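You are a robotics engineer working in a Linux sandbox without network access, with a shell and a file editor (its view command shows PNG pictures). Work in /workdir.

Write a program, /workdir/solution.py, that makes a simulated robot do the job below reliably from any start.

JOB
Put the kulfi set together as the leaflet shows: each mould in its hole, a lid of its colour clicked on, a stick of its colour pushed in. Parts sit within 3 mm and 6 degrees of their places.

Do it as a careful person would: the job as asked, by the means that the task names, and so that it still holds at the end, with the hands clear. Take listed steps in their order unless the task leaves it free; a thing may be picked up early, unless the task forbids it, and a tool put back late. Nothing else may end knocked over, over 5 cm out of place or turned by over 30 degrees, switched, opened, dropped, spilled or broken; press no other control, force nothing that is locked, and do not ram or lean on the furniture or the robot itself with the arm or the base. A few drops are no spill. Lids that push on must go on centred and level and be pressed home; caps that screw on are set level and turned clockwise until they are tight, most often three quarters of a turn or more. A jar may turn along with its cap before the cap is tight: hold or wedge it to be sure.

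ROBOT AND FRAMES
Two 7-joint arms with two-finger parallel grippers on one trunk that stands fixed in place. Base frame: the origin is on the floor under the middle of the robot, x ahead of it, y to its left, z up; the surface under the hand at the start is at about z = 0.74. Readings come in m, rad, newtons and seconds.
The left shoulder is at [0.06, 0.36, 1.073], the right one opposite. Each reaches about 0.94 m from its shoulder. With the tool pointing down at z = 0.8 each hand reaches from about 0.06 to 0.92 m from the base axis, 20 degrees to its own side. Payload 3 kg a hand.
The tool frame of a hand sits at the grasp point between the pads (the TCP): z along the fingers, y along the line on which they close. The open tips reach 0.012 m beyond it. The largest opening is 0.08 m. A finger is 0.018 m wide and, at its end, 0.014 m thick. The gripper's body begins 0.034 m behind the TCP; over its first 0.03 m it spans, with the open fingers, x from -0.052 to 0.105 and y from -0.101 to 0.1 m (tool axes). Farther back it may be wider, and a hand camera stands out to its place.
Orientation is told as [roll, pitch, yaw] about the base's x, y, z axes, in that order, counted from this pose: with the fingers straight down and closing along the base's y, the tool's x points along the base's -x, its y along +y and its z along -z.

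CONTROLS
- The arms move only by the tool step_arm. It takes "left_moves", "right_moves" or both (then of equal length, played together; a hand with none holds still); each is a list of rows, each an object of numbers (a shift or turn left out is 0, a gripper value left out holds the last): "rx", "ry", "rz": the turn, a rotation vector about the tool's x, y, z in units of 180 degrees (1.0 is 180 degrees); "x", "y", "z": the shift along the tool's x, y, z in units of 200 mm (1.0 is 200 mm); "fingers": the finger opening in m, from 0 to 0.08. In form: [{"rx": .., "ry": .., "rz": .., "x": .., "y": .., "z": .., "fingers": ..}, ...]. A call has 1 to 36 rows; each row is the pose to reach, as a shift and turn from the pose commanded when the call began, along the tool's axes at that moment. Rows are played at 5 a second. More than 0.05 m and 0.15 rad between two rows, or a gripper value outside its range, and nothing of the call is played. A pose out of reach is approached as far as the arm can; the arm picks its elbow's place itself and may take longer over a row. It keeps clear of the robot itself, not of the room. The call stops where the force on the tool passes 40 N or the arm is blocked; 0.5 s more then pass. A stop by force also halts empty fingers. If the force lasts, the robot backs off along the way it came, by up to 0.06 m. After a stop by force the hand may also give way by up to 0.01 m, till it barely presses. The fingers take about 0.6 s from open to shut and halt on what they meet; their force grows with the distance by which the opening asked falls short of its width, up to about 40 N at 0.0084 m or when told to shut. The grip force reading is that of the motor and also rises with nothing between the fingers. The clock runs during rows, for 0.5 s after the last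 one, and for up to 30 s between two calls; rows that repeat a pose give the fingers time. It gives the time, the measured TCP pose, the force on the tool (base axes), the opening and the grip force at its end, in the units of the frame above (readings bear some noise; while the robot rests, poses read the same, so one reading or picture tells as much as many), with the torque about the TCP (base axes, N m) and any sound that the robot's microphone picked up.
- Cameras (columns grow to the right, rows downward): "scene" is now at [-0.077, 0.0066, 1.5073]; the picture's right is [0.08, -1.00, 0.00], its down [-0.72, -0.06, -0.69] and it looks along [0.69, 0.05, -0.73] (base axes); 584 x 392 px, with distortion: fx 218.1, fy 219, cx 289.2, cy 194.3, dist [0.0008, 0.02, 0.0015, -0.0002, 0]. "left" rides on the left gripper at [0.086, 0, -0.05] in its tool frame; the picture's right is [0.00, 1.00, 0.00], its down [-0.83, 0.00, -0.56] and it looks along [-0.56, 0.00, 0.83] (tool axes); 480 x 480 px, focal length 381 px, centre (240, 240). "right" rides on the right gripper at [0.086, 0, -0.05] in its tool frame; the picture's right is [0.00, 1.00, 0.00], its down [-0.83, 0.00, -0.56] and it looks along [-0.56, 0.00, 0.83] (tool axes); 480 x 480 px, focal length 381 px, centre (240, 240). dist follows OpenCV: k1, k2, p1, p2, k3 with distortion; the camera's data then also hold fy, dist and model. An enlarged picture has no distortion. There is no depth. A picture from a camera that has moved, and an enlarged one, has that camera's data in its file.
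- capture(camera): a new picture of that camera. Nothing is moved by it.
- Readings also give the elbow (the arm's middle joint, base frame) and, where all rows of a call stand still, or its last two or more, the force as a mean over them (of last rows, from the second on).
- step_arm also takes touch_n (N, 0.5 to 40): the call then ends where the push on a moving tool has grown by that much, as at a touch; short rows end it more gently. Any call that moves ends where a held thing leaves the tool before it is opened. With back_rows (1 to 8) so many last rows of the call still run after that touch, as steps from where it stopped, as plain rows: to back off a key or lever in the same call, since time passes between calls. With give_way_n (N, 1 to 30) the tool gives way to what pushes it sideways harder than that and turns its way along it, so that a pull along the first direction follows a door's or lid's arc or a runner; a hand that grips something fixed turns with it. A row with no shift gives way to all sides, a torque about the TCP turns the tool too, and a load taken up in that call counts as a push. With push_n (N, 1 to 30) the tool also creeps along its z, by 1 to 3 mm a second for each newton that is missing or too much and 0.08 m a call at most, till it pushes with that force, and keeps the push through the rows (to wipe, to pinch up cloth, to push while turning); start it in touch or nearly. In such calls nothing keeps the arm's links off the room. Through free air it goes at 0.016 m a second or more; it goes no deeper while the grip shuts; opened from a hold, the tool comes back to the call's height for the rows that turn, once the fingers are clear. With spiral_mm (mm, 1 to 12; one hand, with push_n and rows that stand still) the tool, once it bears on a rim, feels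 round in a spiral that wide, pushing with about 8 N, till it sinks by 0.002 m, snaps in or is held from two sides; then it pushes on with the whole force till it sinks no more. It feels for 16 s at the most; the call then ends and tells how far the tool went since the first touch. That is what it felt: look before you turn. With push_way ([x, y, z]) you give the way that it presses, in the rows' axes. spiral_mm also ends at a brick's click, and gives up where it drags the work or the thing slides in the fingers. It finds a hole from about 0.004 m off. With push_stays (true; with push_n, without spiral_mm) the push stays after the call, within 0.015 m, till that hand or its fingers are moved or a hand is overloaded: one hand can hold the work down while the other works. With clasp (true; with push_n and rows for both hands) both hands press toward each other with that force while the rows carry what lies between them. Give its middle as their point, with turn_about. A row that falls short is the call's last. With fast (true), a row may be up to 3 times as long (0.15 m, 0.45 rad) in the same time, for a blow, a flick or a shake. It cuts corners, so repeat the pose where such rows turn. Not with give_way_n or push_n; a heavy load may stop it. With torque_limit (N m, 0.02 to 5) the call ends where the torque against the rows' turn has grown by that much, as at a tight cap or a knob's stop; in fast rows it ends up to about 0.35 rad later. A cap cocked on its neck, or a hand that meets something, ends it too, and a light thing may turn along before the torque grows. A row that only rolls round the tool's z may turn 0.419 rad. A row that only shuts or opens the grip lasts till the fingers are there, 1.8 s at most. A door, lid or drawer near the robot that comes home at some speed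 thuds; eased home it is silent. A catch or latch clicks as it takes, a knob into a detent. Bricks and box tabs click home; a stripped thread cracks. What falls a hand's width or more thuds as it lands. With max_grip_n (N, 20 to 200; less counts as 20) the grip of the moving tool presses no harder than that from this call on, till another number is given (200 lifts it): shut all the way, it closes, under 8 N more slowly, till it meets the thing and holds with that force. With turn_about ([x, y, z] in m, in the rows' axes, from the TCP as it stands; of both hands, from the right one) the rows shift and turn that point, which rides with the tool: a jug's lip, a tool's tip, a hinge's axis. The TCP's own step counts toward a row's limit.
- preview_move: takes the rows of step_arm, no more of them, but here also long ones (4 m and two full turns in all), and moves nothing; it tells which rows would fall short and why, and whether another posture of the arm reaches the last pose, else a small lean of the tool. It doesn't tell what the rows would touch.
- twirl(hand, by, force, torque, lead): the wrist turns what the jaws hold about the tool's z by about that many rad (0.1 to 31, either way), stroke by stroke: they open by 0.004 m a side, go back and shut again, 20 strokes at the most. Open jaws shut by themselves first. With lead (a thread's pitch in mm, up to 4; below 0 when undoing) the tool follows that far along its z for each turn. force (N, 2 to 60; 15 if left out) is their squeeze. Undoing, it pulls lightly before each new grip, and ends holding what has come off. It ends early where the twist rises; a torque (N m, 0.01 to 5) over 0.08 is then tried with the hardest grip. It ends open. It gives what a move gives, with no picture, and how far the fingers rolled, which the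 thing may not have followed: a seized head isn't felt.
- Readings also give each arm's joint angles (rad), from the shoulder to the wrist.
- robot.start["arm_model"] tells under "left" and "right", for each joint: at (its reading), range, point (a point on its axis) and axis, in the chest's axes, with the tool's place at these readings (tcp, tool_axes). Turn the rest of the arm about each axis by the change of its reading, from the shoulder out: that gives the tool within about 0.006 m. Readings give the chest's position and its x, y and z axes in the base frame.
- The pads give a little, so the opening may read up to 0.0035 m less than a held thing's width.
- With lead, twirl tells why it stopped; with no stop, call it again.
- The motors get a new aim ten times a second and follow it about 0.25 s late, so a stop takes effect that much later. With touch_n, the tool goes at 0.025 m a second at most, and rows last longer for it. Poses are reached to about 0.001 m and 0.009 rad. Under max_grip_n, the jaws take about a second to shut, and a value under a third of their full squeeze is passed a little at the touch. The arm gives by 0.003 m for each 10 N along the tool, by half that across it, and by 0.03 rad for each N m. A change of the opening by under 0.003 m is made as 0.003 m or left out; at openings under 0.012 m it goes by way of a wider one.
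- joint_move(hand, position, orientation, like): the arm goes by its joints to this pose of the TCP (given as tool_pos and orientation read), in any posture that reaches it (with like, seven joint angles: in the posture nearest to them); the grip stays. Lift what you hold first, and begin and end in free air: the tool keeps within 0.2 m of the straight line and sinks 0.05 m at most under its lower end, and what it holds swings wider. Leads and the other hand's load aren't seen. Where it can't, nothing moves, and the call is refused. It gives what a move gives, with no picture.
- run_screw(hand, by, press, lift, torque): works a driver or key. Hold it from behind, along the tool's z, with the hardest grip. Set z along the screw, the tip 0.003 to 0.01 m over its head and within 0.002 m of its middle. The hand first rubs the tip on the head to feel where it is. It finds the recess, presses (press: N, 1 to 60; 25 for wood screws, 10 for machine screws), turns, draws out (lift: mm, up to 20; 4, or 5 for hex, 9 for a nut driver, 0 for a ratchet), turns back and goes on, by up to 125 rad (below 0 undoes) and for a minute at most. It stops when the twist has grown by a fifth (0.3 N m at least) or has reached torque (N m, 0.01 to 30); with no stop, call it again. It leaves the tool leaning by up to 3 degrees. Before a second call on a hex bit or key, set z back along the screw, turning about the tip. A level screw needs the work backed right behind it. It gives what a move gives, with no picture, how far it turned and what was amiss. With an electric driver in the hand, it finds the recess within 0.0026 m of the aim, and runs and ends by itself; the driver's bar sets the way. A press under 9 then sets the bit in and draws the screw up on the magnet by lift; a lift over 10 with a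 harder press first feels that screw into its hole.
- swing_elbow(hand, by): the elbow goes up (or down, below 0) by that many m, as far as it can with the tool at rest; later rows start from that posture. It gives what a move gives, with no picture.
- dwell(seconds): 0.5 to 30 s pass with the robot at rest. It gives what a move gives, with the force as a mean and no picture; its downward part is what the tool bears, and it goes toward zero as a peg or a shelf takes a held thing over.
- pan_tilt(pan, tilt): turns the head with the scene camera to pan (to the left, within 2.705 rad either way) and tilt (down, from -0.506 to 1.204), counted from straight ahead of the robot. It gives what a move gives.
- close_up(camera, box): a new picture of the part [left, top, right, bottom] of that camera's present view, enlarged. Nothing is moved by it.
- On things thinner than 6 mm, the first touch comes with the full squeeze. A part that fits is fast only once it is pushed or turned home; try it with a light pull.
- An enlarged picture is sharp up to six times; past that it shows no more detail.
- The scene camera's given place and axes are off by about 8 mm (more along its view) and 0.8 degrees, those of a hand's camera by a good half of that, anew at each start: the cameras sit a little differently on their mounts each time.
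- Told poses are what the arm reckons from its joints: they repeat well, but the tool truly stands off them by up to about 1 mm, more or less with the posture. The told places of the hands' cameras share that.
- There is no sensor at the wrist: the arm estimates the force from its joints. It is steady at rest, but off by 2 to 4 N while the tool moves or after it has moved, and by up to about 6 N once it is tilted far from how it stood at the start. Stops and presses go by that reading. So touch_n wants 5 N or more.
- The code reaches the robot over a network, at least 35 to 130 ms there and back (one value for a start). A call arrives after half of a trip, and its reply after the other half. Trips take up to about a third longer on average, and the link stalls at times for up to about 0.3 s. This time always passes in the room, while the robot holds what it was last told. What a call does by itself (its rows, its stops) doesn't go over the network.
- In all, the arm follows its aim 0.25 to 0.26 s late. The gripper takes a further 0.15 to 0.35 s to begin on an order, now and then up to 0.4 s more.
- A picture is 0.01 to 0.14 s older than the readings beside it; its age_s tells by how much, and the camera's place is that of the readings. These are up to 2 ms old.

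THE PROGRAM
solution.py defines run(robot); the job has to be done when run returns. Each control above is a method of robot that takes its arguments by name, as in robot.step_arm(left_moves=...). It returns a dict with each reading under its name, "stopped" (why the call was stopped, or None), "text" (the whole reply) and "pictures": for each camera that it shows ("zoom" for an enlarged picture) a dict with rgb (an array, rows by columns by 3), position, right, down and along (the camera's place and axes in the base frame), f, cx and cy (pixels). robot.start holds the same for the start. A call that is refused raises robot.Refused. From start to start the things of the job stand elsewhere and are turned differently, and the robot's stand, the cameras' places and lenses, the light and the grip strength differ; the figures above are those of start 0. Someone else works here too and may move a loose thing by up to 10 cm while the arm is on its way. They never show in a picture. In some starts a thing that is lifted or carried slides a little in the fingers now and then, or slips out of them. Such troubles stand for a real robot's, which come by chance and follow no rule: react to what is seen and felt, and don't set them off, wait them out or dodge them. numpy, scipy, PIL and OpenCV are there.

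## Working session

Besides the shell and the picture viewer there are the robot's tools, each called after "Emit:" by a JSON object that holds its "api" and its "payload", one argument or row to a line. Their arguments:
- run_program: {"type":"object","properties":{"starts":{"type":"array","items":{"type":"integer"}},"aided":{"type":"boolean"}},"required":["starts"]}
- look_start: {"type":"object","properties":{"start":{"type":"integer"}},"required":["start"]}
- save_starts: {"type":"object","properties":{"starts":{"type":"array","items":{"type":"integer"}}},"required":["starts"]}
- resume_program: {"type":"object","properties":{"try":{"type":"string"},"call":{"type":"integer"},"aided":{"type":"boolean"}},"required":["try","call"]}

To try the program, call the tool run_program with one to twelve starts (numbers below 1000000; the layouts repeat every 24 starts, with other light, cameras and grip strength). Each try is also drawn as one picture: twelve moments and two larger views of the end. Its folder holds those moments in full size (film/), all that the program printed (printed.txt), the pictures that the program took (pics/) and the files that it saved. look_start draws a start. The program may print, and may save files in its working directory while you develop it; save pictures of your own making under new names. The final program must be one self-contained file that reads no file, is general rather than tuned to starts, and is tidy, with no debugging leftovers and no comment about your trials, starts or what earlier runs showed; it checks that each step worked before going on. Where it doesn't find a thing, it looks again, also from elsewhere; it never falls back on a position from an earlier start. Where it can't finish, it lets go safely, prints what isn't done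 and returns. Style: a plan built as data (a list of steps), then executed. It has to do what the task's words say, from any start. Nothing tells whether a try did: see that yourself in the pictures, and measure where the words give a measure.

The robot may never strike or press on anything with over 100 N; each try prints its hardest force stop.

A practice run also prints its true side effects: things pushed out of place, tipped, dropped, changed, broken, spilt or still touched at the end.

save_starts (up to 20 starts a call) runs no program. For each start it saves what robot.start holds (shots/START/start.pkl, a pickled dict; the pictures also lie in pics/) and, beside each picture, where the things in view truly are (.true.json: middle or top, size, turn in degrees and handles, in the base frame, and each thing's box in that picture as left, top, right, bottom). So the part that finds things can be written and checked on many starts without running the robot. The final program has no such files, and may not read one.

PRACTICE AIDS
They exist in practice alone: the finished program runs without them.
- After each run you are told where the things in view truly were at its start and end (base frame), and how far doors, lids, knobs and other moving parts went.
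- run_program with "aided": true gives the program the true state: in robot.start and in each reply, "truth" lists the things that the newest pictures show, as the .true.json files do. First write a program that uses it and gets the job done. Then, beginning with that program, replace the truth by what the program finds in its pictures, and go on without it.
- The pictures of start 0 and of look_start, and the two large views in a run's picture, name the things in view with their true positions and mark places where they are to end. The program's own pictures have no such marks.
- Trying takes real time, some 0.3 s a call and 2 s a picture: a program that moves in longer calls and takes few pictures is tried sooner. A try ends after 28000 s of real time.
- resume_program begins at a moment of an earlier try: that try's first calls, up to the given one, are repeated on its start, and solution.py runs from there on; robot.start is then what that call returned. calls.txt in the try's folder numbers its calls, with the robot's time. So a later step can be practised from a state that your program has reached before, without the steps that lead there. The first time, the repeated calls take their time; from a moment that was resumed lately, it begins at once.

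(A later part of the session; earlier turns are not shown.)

Emit:
{"api": "resume_program", "payload": {
  "try": "031_start67",
  "call": 377,
  "aided": true
}}

```text
start 67: the program ran to its end; ended at 1202 s after 242 calls; force stops 0; side effects: none; picture: runs/045_start67/film.png
truly, at the start (base frame, m): kulfi stand middle [0.727, 0.094, 0.765], turned -115.0 degrees; red mould middle [0.49, 0.263, 0.78], turned -127.0 degrees; red stick middle [0.515, 0.029, 0.791], turned -94.0 degrees; yellow mould middle [0.645, 0.314, 0.78], turned -116.0 degrees; yellow stick middle [0.525, 0.164, 0.791], turned -94.0 degrees; green mould middle [0.575, 0.388, 0.78], turned 124.0 degrees; green stick middle [0.512, -0.015, 0.791], turned -94.0 degrees; blue mould middle [0.722, 0.401, 0.78], turned -58.0 degrees; blue stick middle [0.519, 0.074, 0.791], turned -94.0 degrees; pink mould middle [0.569, 0.305, 0.78], turned 30.0 degrees; pink stick middle [0.508, -0.06, 0.791], turned -94.0 degrees; purple mould middle [0.794, 0.356, 0.78], turned 67.0 degrees; purple stick middle [0.522, 0.119, 0.791], turned -94.0 degrees; red lid middle [0.629, -0.238, 0.749], turned -69.0 degrees; yellow lid middle [0.849, -0.415, 0.749], turned 116.0 degrees; green lid middle [0.711, -0.386, 0.749], turned 36.0 degrees
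truly, at the end (base frame, m): kulfi stand middle [0.652, 0.033, 0.765], turned -105.0 degrees; red mould middle [0.703, 0.091, 0.788], turned -138.0 degrees; red stick middle [0.515, 0.029, 0.791], turned -94.0 degrees; yellow mould middle [0.687, 0.024, 0.788], turned -137.0 degrees; yellow stick middle [0.525, 0.164, 0.791], turned -94.0 degrees; green mould middle [0.667, -0.043, 0.788], turned 85.0 degrees; green stick middle [0.512, -0.015, 0.791], turned -94.0 degrees; blue mould middle [0.638, 0.109, 0.788], turned -87.0 degrees; blue stick middle [0.519, 0.074, 0.791], turned -94.0 degrees; pink mould middle [0.619, 0.042, 0.788], turned 8.0 degrees; pink stick middle [0.508, -0.06, 0.791], turned -94.0 degrees; purple mould middle [0.601, -0.026, 0.788], turned 47.0 degrees; purple stick middle [0.522, 0.119, 0.791], turned -94.0 degrees; red lid middle [0.703, 0.091, 0.829], turned -102.0 degrees; yellow lid middle [0.687, 0.024, 0.829], turned -95.0 degrees; green lid middle [0.667, -0.043, 0.829], turned 26.0 degrees
[1202s p96] !! END cpu 122 home 11
```

```bash
cd /workdir; cp /tmp/s85.py solution.py
```

```text
(no output)
```

Emit:
{"api": "resume_program", "payload": {
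  "try": "035_start85",
  "call": 484,
  "aided": true
}}

```text
start 85: the program ran to its end; ended at 974 s after 72 calls; force stops 0; side effects: none; picture: runs/046_start85/film.png
truly, at the start (base frame, m): kulfi stand middle [0.778, 0.214, 0.765], turned 73.0 degrees; red mould middle [0.685, 0.027, 0.78], turned 102.0 degrees; red stick middle [0.525, -0.02, 0.791], turned -96.0 degrees; yellow mould middle [0.633, -0.085, 0.78], turned -124.0 degrees; yellow stick middle [0.539, 0.114, 0.791], turned -96.0 degrees; green mould middle [0.523, 0.469, 0.78], turned 119.0 degrees; green stick middle [0.521, -0.065, 0.791], turned -96.0 degrees; blue mould middle [0.592, 0.395, 0.78], turned -5.0 degrees; blue stick middle [0.53, 0.025, 0.791], turned -96.0 degrees; pink mould middle [0.593, 0.301, 0.78], turned 49.0 degrees; pink stick middle [0.516, -0.109, 0.791], turned -96.0 degrees; purple mould middle [0.749, 0.41, 0.78], turned -74.0 degrees; purple stick middle [0.534, 0.07, 0.791], turned -96.0 degrees; red lid middle [0.677, -0.387, 0.749], turned -154.0 degrees; yellow lid middle [0.895, -0.19, 0.749], turned -133.0 degrees; green lid middle [0.757, -0.206, 0.749], turned -17.0 degrees
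truly, at the end (base frame, m): kulfi stand middle [0.659, 0.065, 0.765], turned 93.0 degrees; red mould middle [0.69, 0.137, 0.788], turned 111.0 degrees; red stick middle [0.525, -0.02, 0.791], turned -96.0 degrees; yellow mould middle [0.695, 0.067, 0.788], turned -132.0 degrees; yellow stick middle [0.539, 0.114, 0.791], turned -96.0 degrees; green mould middle [0.697, -0.003, 0.788], turned 80.0 degrees; green stick middle [0.521, -0.065, 0.791], turned -96.0 degrees; blue mould middle [0.621, 0.133, 0.788], turned -15.0 degrees; blue stick middle [0.53, 0.025, 0.791], turned -96.0 degrees; pink mould middle [0.625, 0.064, 0.788], turned 50.0 degrees; pink stick middle [0.516, -0.109, 0.791], turned -96.0 degrees; purple mould middle [0.627, -0.006, 0.788], turned -84.0 degrees; purple stick middle [0.534, 0.07, 0.791], turned -96.0 degrees; red lid middle [0.609, -0.48, 0.749], turned 170.0 degrees; yellow lid middle [0.695, 0.067, 0.829], turned -155.0 degrees; green lid middle [0.697, -0.003, 0.829], turned 16.0 degrees
[974s p31] !! END cpu 21 home 8
```

```bash
cd /workdir; for r in 044 045 046; do echo == $r; cat runs/$r*/log.txt | cut -c1-170 | grep -v -E "seated sup|sight|unwind|servo|seat off|load sup|FIND|found;" | tail -n +3; done
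```

```text
== 044
[1081s p18] !!  DRAG purple lid right cost -0.4 yaw 50 tilt -5 [667.4 -84.  813.3] by [ -20.8 -118.2    0. ]
[1117s p19]    stop touch 7.0 heard None z 0.8503 F [1.2, -0.5, 3.3] gap 0.0
[1124s p19] !! fit the purple lid: the purple lid had to be pushed
[1210s p43] !! SEARCH ('lid', 'purple') ('sup 0.99 lean 114', array([669.9, -88.2, 812.9]), '', None)
[1210s p43] !!  DRAG purple lid left cost -0.8 yaw -140 tilt 5 [669.9 -88.2 812.9] by [-91.9 -77.1   0. ]
[1260s p44]    stop touch 7.0 heard None z 0.8208 F [-1.3, -1.3, -2.0] gap 0.0
[1267s p44] !! fit the purple lid: the purple lid had to be pushed
[1369s p68] !! SEARCH ('lid', 'purple') ('sup 0.99 lean 107', array([670.2, -87.4, 813.9]), '', None)
[1369s p68] !!  DRAG purple lid left cost -0.7 yaw 40 tilt -5 [670.2 -87.4 813.9] by [ -60.  -103.9    0. ]
[1417s p69]    stop touch 7.0 heard None z 0.8152 F [-3.2, -1.0, -0.8] gap 0.0
[1425s p69] !! fit the purple lid: the purple lid had to be pushed
[1520s p93] !! SEARCH ('lid', 'purple') ('sup 0.98 lean 105', array([672.1, -88. , 814.1]), '', None)
[1520s p93] !!  DRAG purple lid right cost -0.5 yaw -150 tilt 5 [672.1 -88.  814.1] by [-91.9 -77.1   0. ]
[1566s p94]    stop touch 7.0 heard None z 0.8524 F [-1.9, -0.5, 2.8] gap 0.0
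[1572s p94] !! fit the purple lid: the purple lid had to be pushed
[1668s p118] !! SEARCH ('lid', 'purple') ('sup 0.98 lean 179', array([ 627.7, -185. ,  748.9]), '', None)
[1668s p118] PICK purple lid right cost 0.79 w 50 at [ 627.5 -184.9  757.9] lean 179 yaw 90 tilt 30
[1697s p122]  PUT cost 4.98 [ 645.6 -454.2  765.4] lean 92 yaw 40 tilt -57
[1716s p123]    stop touch 7.0 heard None z 0.7687 F [-0.9, -1.4, -1.2] gap 0.0486
[1719s p124] PICK purple lid right cost 0.64 w 50 at [ 647.  -454.1  764.7] lean 91 yaw 40 tilt 32
[1736s p128]  PUT cost 1.86 [ 701.  -418.   748.4] lean 20 yaw 40 tilt -37
[1753s p129]    stop touch 7.0 heard None z 0.7570 F [0.3, -0.5, -0.1] gap 0.0482
[1756s p130] PICK purple lid right cost 0.00 w 50 at [ 699.8 -419.1  740.2] lean 0 yaw 40 tilt -0
[1769s p134]  INSERT cost 0.02 [629.5 -62.8 820. ] yaw 130 tilt 1
[1782s p136]    stop touch 7.0 heard None z 0.8344 F [-1.3, -1.1, 0.1] gap 0.0481
[1785s p136]    stop touch 26 heard snap z 0.8329 F [-1.2, 1.0, 2.9] gap 0.0481
[1794s p137] !! The kulfi set is put together.
[1794s p137] !! END cpu 179 home 9
== 045
[738s p18] !!  DRAG pink lid right cost 0.3 yaw 90 tilt 25 [598.5 -85.7 765.6] by [ -60.  -103.9    0. ]
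[783s p19]    stop touch 7.0 heard None z 0.7863 F [-0.7, -1.0, 2.7] gap 0.0
[790s p19] !! fit the pink lid: the pink lid had to be pushed
[876s p43] !! SEARCH ('lid', 'pink') ('sup 0.98 lean 90', array([593.7, -97.9, 764.3]), '', None)
[876s p43] !!  DRAG pink lid right cost -0.5 yaw 90 tilt 20 [593.7 -97.9 764.3] by [ -60.  -103.9    0. ]
[924s p44]    stop touch 7.0 heard None z 0.8028 F [-1.5, 1.2, 3.3] gap 0.0
[931s p44] !! fit the pink lid: the pink lid had to be pushed
[1018s p68] !! SEARCH ('lid', 'pink') ('sup 0.96 lean 179', array([ 575.1, -131.2,  748.8]), '', None)
[1018s p68] PICK pink lid right cost 1.21 w 50 at [ 575.  -131.1  757.8] lean 179 yaw 110 tilt 30
[1056s p72]  PUT cost 5.35 [ 594.7 -313.1  765.4] lean 92 yaw 50 tilt -57
[1076s p73]    stop touch 7.0 heard None z 0.7696 F [2.3, -0.4, 3.7] gap 0.0491
[1078s p74] PICK pink lid right cost 0.66 w 50 at [ 587.7 -307.7  765.2] lean 91 yaw 49 tilt 32
[1096s p78]  PUT cost 1.85 [ 510.4 -197.3  748.4] lean 20 yaw 60 tilt -37
[1113s p79]    stop touch 7.0 heard None z 0.7589 F [2.7, -0.2, 3.9] gap 0.0491
[1116s p80] PICK pink lid left cost 0.00 w 50 at [ 510.4 -198.1  740.8] lean 0 yaw -100 tilt -0
[1138s p84]  INSERT cost 0.00 [616.6  42.2 820. ] yaw -60 tilt 0
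[1151s p86]    stop touch 7.0 heard None z 0.8391 F [-1.0, -1.3, -0.5] gap 0.0478
[1152s p87]  INSERT cost 0.06 [616.6  42.2 820. ] yaw -60 tilt 10
[1164s p89]    stop touch 7.0 heard None z 0.8407 F [-0.6, -0.1, -0.2] gap 0.0478
[1173s p91]    stop touch 7.0 heard None z 0.8413 F [1.3, -0.4, 1.3] gap 0.0478
[1182s p93]    stop touch 7.0 heard None z 0.8412 F [-0.5, -1.1, 0.3] gap 0.0478
[1192s p95]    stop touch 7.0 heard None z 0.8353 F [-0.6, 0.0, 1.5] gap 0.0478
[1195s p95]    stop touch 26 heard snap z 0.8342 F [-2.5, 0.7, 4.7] gap 0.0478
[1202s p96] !! The kulfi set is put together.
[1202s p96] !! END cpu 122 home 11
== 046
[927s p24] LEARNT ['red', 'yellow', 'green', 'blue', 'pink', 'purple'] [[-1.7, 4.3, -0.4, -2.3, -10.6, 0.6], [2.9, -0.6, -7.6, -2.6, -7.5, -2.2]]
[927s p24]    sup [0.91, 0.77, 0.0, 0.94, 0.97, 0.94, 0.86, 0.86, 0.76, 0.82, 0.84, 0.83, 0.0, 0.0, 0.0, 0.0, 0.0, 0.0, 0.0, 0.79, 0.98]
[927s p24] PICK yellow lid left cost 1.28 w 50 at [662.5  99.7 789.7] lean 0 yaw -90 tilt -0
[950s p28]  INSERT cost 0.00 [692.9  66.2 820. ] yaw -50 tilt 0
[962s p30]    stop touch 7.0 heard None z 0.8362 F [1.4, 0.3, 1.2] gap 0.0478
[966s p30]    stop touch 26 heard snap z 0.8349 F [-0.8, 1.1, 3.4] gap 0.0478
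[974s p31] !! The kulfi set is put together.
[974s p31] !! END cpu 21 home 8
```

```bash
cd /workdir; ls; ls dev; wc -l src/*.py; cat dev/build.sh; cat dev/t24.py; cat dev/lib2.py
```

```text
__pycache__
dev
pics
runs
shots
solution.py
src
start0
a1.py
brief.py
build.sh
chaos.py
common.py
e1.py
ed.py
fails.py
lib.py
lib2.py
m.png
m0.png
m1.png
m2.png
m3.png
m4.png
m5.png
mont.py
mont2.py
multi.py
o1.txt
o2.txt
resume.py
sheet.py
show.py
src_v2
src_v3
src_v4
src_v5
src_v6
src_v7
src_v8
t1.py
t10.py
t11.py
t12.py
t13.py
t14.py
t15.py
t16.py
t17.py
t18.py
t19.py
t2.py
t20.py
t21.py
t22.py
t23.py
t24.py
t25.py
t26.py
t27.py
t28.py
t29.py
t3.py
t30.py
t31.py
t32.py
t33.py
t34.py
t35.py
t36.py
t37.py
t38.py
t39.py
t4.py
t40.py
t41.py
t42.py
t43.py
t44.py
t45.py
t46.py
t47.py
t48.py
t49.py
t5.py
t50.py
t51.py
t52.py
t53.py
t54.py
t55.py
t56.py
t57.py
t58.py
t59.py
t6.py
t60.py
t61.py
t7.py
t8.py
t9.py
tail.py
truth.txt
v.png
x_one.py
  252 src/a_head.py
  607 src/b_vision.py
  228 src/c_arms.py
  236 src/d_planner.py
  585 src/e_job.py
   64 src/f_run.py
 1972 total
#!/bin/bash
cd /workdir
cat src/[a-z]_*.py > solution.py
if [ "$1" = dev ]; then cat dev/tail.py >> solution.py; fi
python -m py_compile solution.py && wc -l solution.py
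# offline dry run of the planning on the things of earlier runs
exec(open('/workdir/dev/lib.py').read())
class FakeRobot:
    start={f'{s}_{k}':v for s,y in(('left',.5),('right',-.5)) for k,v in(('orientation',[0,0,0]),('tool_pos',[.4,y,1.1]),('finger_gap',.08),('joint angles',[0]*7))}
    class Refused(Exception): pass
class Dry(Job):
    def pick(s,g):
        s.log.append(f'pick {g.load.name} {g.cost:.1f}'+('b' if g.width<0.02 and g.load.kind=='lid' else '')); g.hand.load=g.load; g.hand.grasp=g; g.hand.pose=g.pose; s.parts.pop(g.load.key)
    def put_down(s,t):
        s.log.append(f'PUT {t.cost:.1f}'); t.grasp.hand.load=None; s.parts[t.goal.key]=t.goal
    def insert(s,t):
        s.log.append(f'ins {t.cost:.1f}'); t.grasp.hand.load=None; s.parts[t.goal.key]=s.seat(t.goal.key); s.home.add(t.goal.key)
    def travel(s,*a): raise StopIteration
def setup(d):
    T=[Thing(**t) for t in pickle.load(open(d+'/things.pkl','rb'))]
    j=Dry(FakeRobot()); j.log=[]; j.stand,j.rack,j.leaflet=T[:3]; j.parts={t.key:t for t in T[3:]}; j.colours=['red','yellow','green','blue','pink','purple']
    r=Run(os.path.basename(d)); M=r.mounts(); n0=next(e['n'] for e in r.V if np.any(e['mount']))
    far=[r.view(e['n'],M[e['side']]) for e in r.V[:n0]]; j.spots=find_spots([v for v in far if v.at[2]>1.19],j.things())
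    return j
_psg=plan_stand_grasp
def plan_stand_grasp(stand,shift,twist,hands,things):
    r=_psg(stand,shift,twist,hands,things); LAST[:]=[shift,twist]; return r
LAST=[]
def dry(j):
    for step in make_plan(j.colours)[:-1]:
        try: step.action(j,*step.part)
        except StopIteration:
            j.set_stand(replace(j.stand,foot=j.stand.foot+LAST[0],axes=turn(UP*LAST[1])@j.stand.axes)); j.face_stand(); j.log.append('STAND')
        except Trouble as t: j.log.append('!!!!'+str(t)); break
    out=[]
    for k,l in enumerate(j.log):
        if l.startswith(('PUT','!!')): out.append(j.log[k-1]+' '+l)
        elif l=='STAND': out.append(l)
        elif l.startswith('ins') and max(float(l.split()[1]),float(j.log[k-1].split()[-1].strip('b')))>0.8: out.append(j.log[k-1]+' '+l)
    return out
seen={}
for d in sorted(glob.glob('/workdir/runs/*')):
    if os.path.exists(d+'/things.pkl') and os.path.exists(d+'/views.pkl'): seen[int(d.split('start')[1])%24]=d
if __name__=='__main__':
  for s,d in sorted(seen.items()):
    if sys.argv[1:] and str(s) not in sys.argv[1:]: continue
    t0=time.time(); j=setup(d); print(s,dry(j),'%.0fs'%(time.time()-t0),flush=True)
# offline dry run of the planning on the things of earlier runs
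exec(open('/workdir/dev/lib.py').read())
class FakeRobot:
    start={f'{s}_{k}':v for s,y in(('left',.5),('right',-.5)) for k,v in(('orientation',[0,0,0]),('tool_pos',[.4,y,1.1]),('finger_gap',.08),('joint angles',[0]*7))}
    class Refused(Exception): pass
class Dry(Job):
    def pick(s,g):
        s.log.append(f'pick {g.load.name} {g.cost:.1f}'+('b' if g.width<0.02 and g.load.kind=='lid' else '')); g.hand.load=g.load; g.hand.grasp=g; g.hand.pose=g.pose; s.parts.pop(g.load.key)
    def put_down(s,t):
        s.log.append(f'PUT {t.cost:.1f}'); t.grasp.hand.load=None; s.parts[t.goal.key]=settled(t.goal)
    def insert(s,t):
        s.log.append(f'ins {t.cost:.1f}'); t.grasp.hand.load=None; s.parts[t.goal.key]=s.seat(t.goal.key); s.home.add(t.goal.key)
    def travel(s,*a): raise StopIteration
def setup(d):
    T=[Thing(**t) for t in pickle.load(open(d+'/things.pkl','rb'))]
    j=Dry(FakeRobot()); j.log=[]; j.stand,j.rack,j.leaflet=T[:3]; j.parts={t.key:t for t in T[3:]}; j.colours=['red','yellow','green','blue','pink','purple']
    r=Run(os.path.basename(d)); M=r.mounts(); n0=next(e['n'] for e in r.V if np.any(e['mount']))
    far=[r.view(e['n'],M[e['side']]) for e in r.V[:n0]]; j.spots=find_spots([v for v in far if v.at[2]>1.19],j.things())
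    return j
_psg=plan_stand_grasp
def plan_stand_grasp(stand,shift,twist,hands,things):
    r=_psg(stand,shift,twist,hands,things); LAST[:]=[shift,twist]; return r
LAST=[]
def dry(j):
    for step in make_plan(j.colours)[:-1]:
        try: step.action(j,*step.part)
        except StopIteration:
            j.set_stand(replace(j.stand,foot=j.stand.foot+LAST[0],axes=turn(UP*LAST[1])@j.stand.axes)); j.face_stand(); j.log.append('STAND')
        except Trouble as t: j.log.append('!!!!'+str(t)); break
    out=[]
    for k,l in enumerate(j.log):
        if l.startswith(('PUT','!!')): out.append(j.log[k-1]+' '+l)
        elif l=='STAND': out.append(l)
        elif l.startswith('ins') and max(float(l.split()[1]),float(j.log[k-1].split()[-1].strip('b')))>0.8: out.append(j.log[k-1]+' '+l)
    return out
def seated(j,key,views):
    for view in views: view.scene=[j.stand]+[j.seat(o) for o in j.home|{key}]
    seat=j.seat(key); part=fit([seat],views,[0.002,0.002,0.002,0.02,0.02,0],(0.003,0.0015,0.001))[0]
    return part.support,length(part.foot-seat.foot)*1e3
def state(r,n):
    j=Job(FakeRobot()); T=list(r.things(n).values()); j.stand,j.rack,j.leaflet=T[:3]; j.parts={t.key:t for t in T[3:]}; j.colours=['red','yellow','green','blue','pink','purple']
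    j.home={k for k,t in j.parts.items() if length(t.foot-j.seat(k).foot)<0.003}; return j
def show(name,j,views):
    j.find_stand_again(views)
    print(name,'stand %.2f'%j.stand.support,' | '.join(kind+' '+' '.join(('%.2f'%seated(j,(kind,c),views)[0])+('' if (kind,c) in j.home else '*') for c in j.colours) for kind in KINDS[1:]),flush=True)
def ang(axes):
    y,p,r=Rotation.from_matrix(axes@DOWN).as_euler('ZYX',degrees=True); return f"yaw {y:.0f} tilt {-p:.0f}"
def tell(t): return t and f'{t.grasp.hand.side} cost {t.cost:.1f} (grasp {t.grasp.cost:.1f} m{t.grasp.margin} {ang(t.grasp.pose.axes)} z {t.grasp.pose.at[2]:.4f}) -> {t.goal.foot.round(3)} lean {np.degrees(t.goal.lean):.0f} {ang(t.axes)}'
def options(j,key):
    G=j.grasps(key,j.things(but=key)); t0=time.time()
    print('  grasps',len(G),min([g.cost for g in G],default=None)); print('  direct',tell(best_transfer(G,j.seat(key),j.round_seat(key)))); print('  detour',tell(j.detour(key)),'%.1fs'%(time.time()-t0))
def full(run,n):
    r=Run(run); j=state(r,n); j.spots=setup(r.dir).spots; return r,j
```

```bash
cd /workdir; cat src/a_head.py src/c_arms.py
```

```text
"""Puts the kulfi set together as its leaflet shows.

The hand cameras survey the table, are calibrated on what they see, and read the
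leaflet.  The stand is drawn to where both hands reach it well.  Then every mould,
lid and stick is looked at, picked, measured in the fingers, lined up with its seat,
pressed home and checked.  The steps are the list that make_plan() builds.
"""
import itertools
from dataclasses import dataclass, field, replace

import cv2
import numpy as np
from scipy.spatial.transform import Rotation

# ---------------------------------------------------------------- the things (m)

TABLE = 0.74
UP = np.array([0.0, 0.0, 1.0])
DOWN = np.diag([-1.0, 1.0, -1.0])   # a tool's axes with the fingers straight down

# Hue (degrees) and least saturation, with the table taken as grey.
PAINTS = {"red": (3, 0.50), "yellow": (47, 0.58), "green": (123, 0.36), "blue": (219, 0.42),
          "purple": (272, 0.34), "pink": (337, 0.25), "wood": (27, 0.36)}
COLOURS = [name for name in PAINTS if name != "wood"]
LABEL = {name: i + 1 for i, name in enumerate(PAINTS)}
GREY, UNSEEN = 0, 255

# Each part is a stack of convex pieces, each piece a list of circles (radius, height).
SHAPES = {
    "mould": [[(0.0132, 0.0), (0.01375, 0.0006), (0.0216, 0.0793), (0.0212, 0.080)]],
    "lid": [[(0.0246, 0.0), (0.02493, 0.0003), (0.02493, 0.0106), (0.0241, 0.0114)],
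            [(0.00785, 0.0114), (0.00785, 0.0178), (0.0076, 0.018)]],
    "stick": [[(0.0016, 0.0), (0.00287, 0.004), (0.00287, 0.058)],
              [(0.00637, 0.058), (0.00637, 0.089), (0.0055, 0.0912), (0.0034, 0.092)]],
}
HEIGHT = {"mould": 0.080, "lid": 0.018, "stick": 0.092, "stand": 0.050, "rack": 0.040}
RADIUS = {"mould": 0.021, "lid": 0.025, "stick": 0.0065}
LOOSE_FOOT = {"mould": 0.0, "lid": 0.0, "stick": 0.005}        # over the table; sticks in the rack
SEATED_FOOT = {"mould": 0.008, "lid": 0.080, "stick": 0.040}   # over the table, when home
ENTRY = {"mould": 0.042, "lid": 0.008, "stick": 0.058}         # from meeting its seat to home
MOUTH_RADIUS, HOLLOW_RADIUS = 0.0196, 0.0215                   # of a mould, of a lid
LID_PLATE = 0.0114                                             # the height of a lid without its boss
FALLEN = 0.1                                                   # a part that leans more (rad) is not upright

RACK_HALF = np.array([0.140, 0.028])
STAND_HALF = np.array([0.108, 0.070])
BOXES = {"rack": RACK_HALF, "stand": STAND_HALF}
HOLE_RADIUS = 0.0187
HOLES = np.array([[i * 0.070, j * 0.035] for j in (1, -1) for i in (-1, 0, 1)])

# The leaflet leans back on a prop.  Its extent counts from the middle of its last panel.
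LEAFLET_PITCH, LEAFLET_PANEL_Z, LEAFLET_LEAN = 0.0344, 0.043, np.radians(30)
LEAFLET_ACROSS, LEAFLET_UP = (-0.355, 0.085), (-0.05, 0.28)

WORK_AREA = (0.30, 1.06, -0.66, 0.80)   # x from, x to, y from, y to


def turn(vector):
    return Rotation.from_rotvec(vector).as_matrix()


def unit(vector):
    return vector / np.linalg.norm(vector, axis=-1, keepdims=True)


def heading(angle):
    return np.array([np.cos(angle), np.sin(angle), 0.0])


def wrap(angle):
    return (angle + np.pi) % (2 * np.pi) - np.pi


def bearing(vector):
    return np.arctan2(vector[..., 1], vector[..., 0])


def length(vector):
    return np.linalg.norm(vector, axis=-1)


def angle_between(a, b):
    return float(np.arctan2(length(np.cross(a, b)), a @ b))


def swing(a, b):
    """The least turn that takes the direction a to b."""
    return turn(unit(np.cross(a, b) + [1e-12, 0, 0]) * angle_between(a, b))


class Trouble(Exception):
    """A step did not go as it should; it may be tried again."""


class Moved(Trouble):
    """Something is not where it was; the table has to be looked over."""


@dataclass
class Thing:
    """A part or the stand: the middle of its foot, and its axes (z is its own up)."""
    kind: str
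    colour: str
    foot: np.ndarray
    axes: np.ndarray = field(default_factory=lambda: np.eye(3))
    support: float = 0.0   # share of its outline that the pictures bear out
    sunk: float = 0.0      # how much of it is hidden in a hole
    girth: float = 1.0     # the share of its width that a grip leaves it

    @property
    def key(self):
        return self.kind, self.colour

    @property
    def name(self):
        return f"{self.colour} {self.kind}"

    @property
    def axis(self):
        return self.axes[:, 2]

    @property
    def lean(self):
        return angle_between(self.axis, UP)

    @property
    def level(self):
        """Whether it stands, on either end."""
        return np.sin(self.lean) < FALLEN

    @property
    def yaw(self):
        return float(bearing(self.axes[:, 0]))

    @property
    def middle(self):
        return self.at(HEIGHT[self.kind] / 2)

    def posed(self, middle, axis):
        return replace(self, foot=middle - axis * HEIGHT[self.kind] / 2, axes=swing(UP, axis))

    def at(self, height):
        return self.foot + self.axis * height

    def to_base(self, points):
        return self.foot + points * [self.girth, self.girth, 1] @ self.axes.T


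@dataclass
class Pose:
    """A place and axes of a hand's tool."""
    at: np.ndarray
    axes: np.ndarray

    def shifted(self, by):
        return Pose(self.at + by, self.axes)

    def at_height(self, z):
        return self.shifted(UP * (z - self.at[2]))

    def to_base(self, thing):
        return replace(thing, foot=self.at + self.axes @ thing.foot, axes=self.axes @ thing.axes)

    def to_tool(self, thing):
        return replace(thing, foot=(thing.foot - self.at) @ self.axes, axes=self.axes.T @ thing.axes)

    def angles(self):
        """Its yaw, tilt and roll, as tool_axes() takes them."""
        return Rotation.from_matrix(self.axes @ DOWN).as_euler("ZYX") * [1, -1, 1]

    def turn_to(self, other):
        return Rotation.from_matrix(self.axes.T @ other.axes).as_rotvec()


def circle(radius, z, count=60):
    angles = np.linspace(0, 2 * np.pi, count, endpoint=False)
    return np.c_[radius * np.cos(angles), radius * np.sin(angles), np.full(count, z)]


def lattice(*spans):
    """Points that fill a box."""
    axes = [np.linspace(a, b, int(np.ceil((b - a) / 0.011)) + 1) for a, b in spans]
    return np.stack(np.meshgrid(*axes, indexing="ij"), -1).reshape(-1, 3)


def pieces(thing):
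    """The thing's convex pieces as clouds of points in the base frame."""
    if thing.kind == "leaflet":
        return [thing.to_base(lattice(LEAFLET_ACROSS, LEAFLET_UP, (0, 0)))]
    if thing.kind in BOXES:
        corners = itertools.product((-1, 1), (-1, 1), (0, 1))
        return [thing.to_base(np.array(list(corners)) * [*BOXES[thing.kind], HEIGHT[thing.kind]])]
    return [thing.to_base(np.vstack([circle(*c) for c in piece])) for piece in SHAPES[thing.kind]]


def heights(thing):
    """Those of its lowest and its highest point."""
    z = np.vstack(pieces(thing))[:, 2]
    return z.min(), z.max()


def set_on_table(thing):
    return replace(thing, foot=thing.foot + UP * (TABLE - heights(thing)[0]))


def leaning(key, spot, lean):
    return set_on_table(Thing(*key, spot).posed(spot, turn([0, lean, 0]) @ UP))


def settled(part):
    """A part that is let go on the table nearly upright comes to stand."""
    return leaning(part.key, part.middle, 0) if part.lean < 0.5 else part


def blocks_of(thing):
    """The room that a thing takes, as rounded blocks: x, y, yaw, half length, half width, radius, top."""
    if thing.kind == "leaflet":
        back = np.cross(UP, thing.axes[:, 0])
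        rungs = np.linspace(*LEAFLET_UP, 17)
        return [[*(thing.to_base(np.array([np.mean(LEAFLET_ACROSS), low, 0])) + 0.05 * back)[:2], thing.yaw,
                 np.ptp(LEAFLET_ACROSS) / 2, 0.05, 0, thing.foot[2] + high * thing.axes[2, 1]]
                for low, high in zip(rungs, rungs[1:])]
    top = heights(thing)[1]
    if thing.kind in BOXES:
        return [[*thing.foot[:2], thing.yaw, *BOXES[thing.kind], 0, top]]
    if thing.kind == "lid" and thing.lean < FALLEN:
        return [[*thing.middle[:2], 0, 0, 0, max(piece)[0] * thing.girth, cloud[:, 2].max()]
                for piece, cloud in zip(SHAPES["lid"], pieces(thing))]
    half = HEIGHT[thing.kind] / 2 * np.sin(thing.lean)
    return [[*thing.middle[:2], bearing(thing.axis), half, 0, RADIUS[thing.kind] * thing.girth, top]]


def floor_over(things):
    """A height at which a hand passes over all but the leaflet."""
    tops = [heights(thing)[1] for thing in things if thing.kind != "leaflet"]
    return max(tops, default=TABLE + 0.1) + 0.02


def clearance(points, things, enough=0.03):
    """How far each point is from the things, which are taken as solid down to the table."""
    flat = points.reshape(-1, 3)
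    least = np.full(len(flat), enough)
    for x, y, yaw, half_x, half_y, radius, top in (block for thing in things for block in blocks_of(thing)):
        span = half_x + half_y + radius + enough
        near = np.flatnonzero((flat[:, 2] < top + enough) & (np.abs(flat[:, 0] - x) < span)
                              & (np.abs(flat[:, 1] - y) < span))
        local = np.abs((flat[near, :2] - [x, y]) @ turn(UP * yaw)[:2, :2]) - [half_x, half_y]
        aside = (length(local.clip(0)) - radius).clip(0)
        least[near] = np.minimum(least[near], np.hypot(aside, (flat[near, 2] - top).clip(0)))
    return least.reshape(points.shape[:-1])


# ---------------------------------------------------------------- the arms

WRIST_BACK, WRIST_ASIDE, ARM_LENGTH = 0.207, 0.088, 0.719
WRIST_RADIUS = 0.070                # of its housing, with some to spare
ROLL_RANGE = 2.865                  # of the wrist, either way from its middle
TOUCH = 7.0                         # N
MOST_CALLS = 12                     # that one move may take


def tool_axes(yaw, tilt=0.0, roll=0.0):
    """The fingers point down, tilted toward the heading `yaw`; the camera trails behind them."""
    angles = np.stack(np.broadcast_arrays(yaw, -np.asarray(tilt), roll), -1)
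    turns = Rotation.from_euler("ZYX", angles.reshape(-1, 3)).as_matrix()
    return turns.reshape(*angles.shape, 3) @ DOWN


def finger_cloud(opening):
    boxes = [lattice((-0.0095, 0.0095), (0.0, 0.0145), (-0.007, 0.012)),
             lattice((-0.0105, 0.0105), (0.018, 0.018), (-0.016, -0.016)),
             lattice((-0.0105, 0.0105), (0.016, 0.026), (-0.034, -0.026))]
    finger = np.vstack(boxes) + [0, opening / 2, 0]
    return np.vstack([finger, finger * [1, -1, 1]])


BODY_CLOUD = np.vstack([
    lattice((-0.021, 0.021), (-0.102, 0.102), (-0.034, -0.034)),
    *[lattice((x, x), (-0.102, 0.102), (z, z)) for x in (-0.032, 0.032) for z in (-0.06, -0.09)],
    lattice((-0.052, -0.030), (-0.018, 0.018), (-0.044, -0.044)),
    lattice((-0.052, -0.052), (-0.018, 0.018), (-0.086, -0.055)),
    lattice((0.032, 0.096), (-0.016, 0.016), (-0.047, -0.047)),
    lattice((0.108, 0.108), (-0.016, 0.016), (-0.088, -0.058)),
    circle(0.048, -0.11, 20), circle(0.06, -0.16, 20), circle(0.06, -0.22, 20)])


def subdivided(poses, step):
    """The straight lines through the poses in short steps, without the first pose."""
    line = []
    for start, end in zip(poses, poses[1:]):
        twist = start.turn_to(end)
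        count = int(max(length(end.at - start.at) / step, length(twist) / 0.14)) + 1
        line += [Pose(start.at + (end.at - start.at) * share, start.axes @ turn(twist * share))
                 for share in np.arange(1, count + 1) / count]
    return line


class Hand:
    def __init__(self, robot, side):
        self.robot, self.side = robot, side
        self.sign = 1 if side == "left" else -1
        self.shoulder = np.array([0.06, 0.36 * self.sign, 1.073])
        self.mount = np.zeros(6)
        self.load = None   # the part that it holds, in the tool's axes
        self.grasp = None   # by which it was taken
        self.heard = ""
        self.setbacks = []   # the poses at which a step went wrong
        self.mishaps = 0   # how many of them came with the present load
        self.bias = Pose(np.zeros(3), np.eye(3))   # from the pose that is read to that of the last picture
        self._read(robot.start)

    def _read(self, reply):
        axes = Rotation.from_euler("xyz", reply[f"{self.side}_orientation"]).as_matrix() @ DOWN
        self.reading = Pose(np.array(reply[f"{self.side}_tool_pos"], float), axes)
        self.pose = Pose(self.reading.at + self.bias.at, self.bias.axes @ axes)
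        self.gap = reply[f"{self.side}_finger_gap"]
        self.joints = reply[f"{self.side}_joint angles"]

    def _play(self, rows, **options):
        return self._note(self.robot.step_arm(**{f"{self.side}_moves": rows}, **options))

    def _note(self, reply):
        self._read(reply)
        self.heard += str(reply.get("heard") or "")
        if self.load and abs(self.gap - self.grasp.width) > 0.007:
            name, self.load = self.load.name, None
            raise Moved(f"the {name} slipped out of the fingers")
        return reply["stopped"]

    @property
    def held(self):
        return self.pose.to_base(self.load)

    def look(self, scene):
        picture = self.robot.capture(camera=self.side)["pictures"][self.side]
        view = View(picture, self.mount, self.gap, scene, self.load)
        self.pose = view.tool
        self.bias = Pose(self.pose.at - self.reading.at, self.pose.axes @ self.reading.axes.T)
        return view

    def measure_load(self, view):
        """Measures how the part sits in the fingers, also after it has slid or turned there.

        How far a slim part is from the camera shows poorly, so at first it may only slide along its axis.
        """
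        held, across = self.held, self.pose.axes[:, 1]
        frame = np.array([np.cross(across, held.axis), across, held.axis]).T
        pivot = (self.pose.at - held.foot) @ held.axis
        for ahead in (0.005,) if held.kind == "lid" else (0.0, 0.005):
            slack = [ahead, 0.002, 0.005, 0.03, 0.2, 0]
            guesses = []
            for slide, angle in itertools.product((0, 0.005, 0.010), np.linspace(-0.4, 0.4, 5)):
                axes = turn(across * angle) @ held.axes
                guesses.append(replace(held, foot=held.at(pivot) - slide * UP - pivot * axes[:, 2], axes=axes))
            stayed = fit([held], [view], slack, (0.002, 0.0015, 0.001, 0.001), frame, pivot)[0]
            moved = fit(guesses, [view], slack, (0.008, 0.006, 0.003, 0.0015, 0.001), frame, pivot)
            best = max([stayed] + moved, key=lambda guess: snugness(guess, [view]) + 0.03 * (guess is stayed))
            if best.support > SURE:
                self.load, view.held = self.pose.to_tool(best), best
                return
        raise Trouble(f"the {held.name} does not show in the fingers")

    def spare_reach(self, at, axes):
        along = axes[..., 2]
        wrist = at - WRIST_BACK * along - self.shoulder
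        ahead = np.sum(wrist * along, -1)
        return ARM_LENGTH - np.hypot(ahead, length(wrist - ahead[..., None] * along) - WRIST_ASIDE)

    def wrist(self, at, axes):
        """Points along the wrist's hinge, whose housing stands out toward the other arm."""
        along = axes[..., 2]
        knuckle = at - WRIST_BACK * along
        hinge = unit(np.cross(along, unit((self.shoulder - knuckle) * [1, 1, 0]) + 0.5 * UP))
        middle = knuckle + WRIST_ASIDE * np.cross(hinge, along)
        return np.stack([middle - self.sign * inward * hinge for inward in (-0.01, 0.035, 0.08)], -2)

    def room(self, at, axes, things):
        """How far the gripper's body and the wrist are from the things and from the table."""
        body = at[..., None, :] + BODY_CLOUD @ np.swapaxes(axes, -1, -2)
        least = [np.minimum(clearance(points, things, radius + 0.03), points[..., 2] - TABLE).min(-1) - radius
                 for points, radius in ((body, 0.002), (self.wrist(at, axes), WRIST_RADIUS))]
        return np.minimum(*least)

    def in_reach(self, pose):
        """The pose, drawn toward the shoulder as far as the arm needs."""
        while self.spare_reach(pose.at, pose.axes) < 0.012:
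            pose = pose.shifted(0.005 * unit(self.shoulder - pose.at) * [1, 1, 0])
        return pose

    @property
    def winding(self):
        """How far the upper arm has turned about itself."""
        return abs(self.joints[2])

    def unwind(self):
        """Brings the elbow back over the line from the shoulder to the hand, which points down in free air."""
        swung = -self.sign * bearing(self.pose.at - self.shoulder)
        self._note(self.robot.joint_move(hand=self.side, position=self.pose.at.tolist(), orientation=[0, 0, 0],
                                         like=[swung, -0.2, 0, 2.3, 0, 1.0, swung]))

    def easy_yaw(self, at):
        """The yaw in the middle of the wrist's range."""
        return bearing(at - self.shoulder) - self.sign * np.pi / 4

    def fingers(self, opening, force=200):
        self._play([{"fingers": opening}], max_grip_n=force)

    def follow(self, poses, step=0.045, fingers=None, **options):
        """Moves in straight lines through the poses; tells why it stopped, or None."""
        self.heard = ""
        for _ in range(MOST_CALLS):
            line = subdivided([self.pose] + poses, step)
            count = next((k for k, pose in enumerate(line[:36]) if length(self.pose.turn_to(pose)) > 2.8), 36)
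            rows, poses = [], line[count:]
            for pose in line[:count]:
                values = np.r_[(pose.at - self.pose.at) @ self.pose.axes / 0.2, self.pose.turn_to(pose) / np.pi]
                rows.append(dict(zip(("x", "y", "z", "rx", "ry", "rz"), values.tolist())))
                if fingers is not None:
                    rows[-1]["fingers"] = fingers
            stopped = self._play(rows, **options)
            if stopped or not poses:
                return stopped
        return "does not follow"

    def go(self, poses, **options):
        """Follows the poses and makes sure that the last is reached."""
        goal = poses[-1]
        for _ in range(3):
            stopped = self.follow(poses, **options)
            if stopped:
                raise Moved(f"the {self.side} hand {stopped}")
            if length(goal.at - self.pose.at) < 0.004 and length(self.pose.turn_to(goal)) < 0.015:
                return
            poses = [goal]
        if length(goal.at - self.pose.at) > 0.008:
            raise Trouble(f"the {self.side} hand fell short of its goal")

    def lower(self, goal):
        """Feels its way down to the goal, and stays just clear of what it meets there."""
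        if length((goal.at - self.pose.at)[:2]) > 0.006:
            self.go([goal.at_height(self.pose.at[2])])
        if self.follow([goal], touch_n=TOUCH):
            if self.pose.at[2] - goal.at[2] > 0.003:
                raise Moved(f"the {self.side} hand met something on its way down")
            self.follow([self.pose.shifted(0.001 * UP)])

    def over(self, pose, floor):
        """The pose, raised till the hand and its load are above the floor."""
        cloud = np.vstack([finger_cloud(0.08), BODY_CLOUD, *(pieces(self.load) if self.load else [])])
        wrist = self.wrist(pose.at, pose.axes)[:, 2] - WRIST_RADIUS
        return pose.shifted(UP * max(0, floor - min(pose.at[2] + (cloud @ pose.axes[2]).min(), wrist.min())))

    def travel(self, goal, things, fingers=None):
        """Rises above the things, goes across and comes down at the goal."""
        floor = floor_over(things)
        ends, turning = [], []
        for pose in (self.pose, goal):
            yaw, tilt, roll = pose.angles()
            at, easy = self.over(pose, floor).at, self.easy_yaw(pose.at)
            out = (at - self.shoulder) * [1, 1, 0]
            ends.append(np.r_[at, easy + wrap(yaw - easy), tilt, roll])
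            turning.append(np.r_[at - unit(out) * max(0, length(out) - 0.73), ends[-1][3], 0, 0])
        for marks in (ends, [ends[0], *turning, ends[1]]):   # straight, or by where it turns freely
            line = []
            for start, end in zip(marks, marks[1:]):
                count = int(max(length(end[:3] - start[:3]) / 0.04, length(end[3:] - start[3:]) / 0.13)) + 1
                line += [self.over(Pose(mark[:3], tool_axes(*mark[3:])), floor)
                         for mark in np.linspace(start, end, count + 1)[bool(line):]]
            at, axes = np.array([pose.at for pose in line]), np.array([pose.axes for pose in line])
            ease = np.minimum(self.spare_reach(at, axes), self.room(at, axes, things))
            if ease.min() > min(0.02, ease[0], ease[-1]) - 0.002:
                break
        self.go([line[0]] + line + [line[-1], goal], fingers=fingers)

    def placing(self, goal, axes):
        """The pose, turned little from `axes`, that brings the load to the goal."""
        axes = swing(axes @ self.load.axis, goal.axis) @ axes
        return Pose(goal.foot - axes @ self.load.foot, axes)
```

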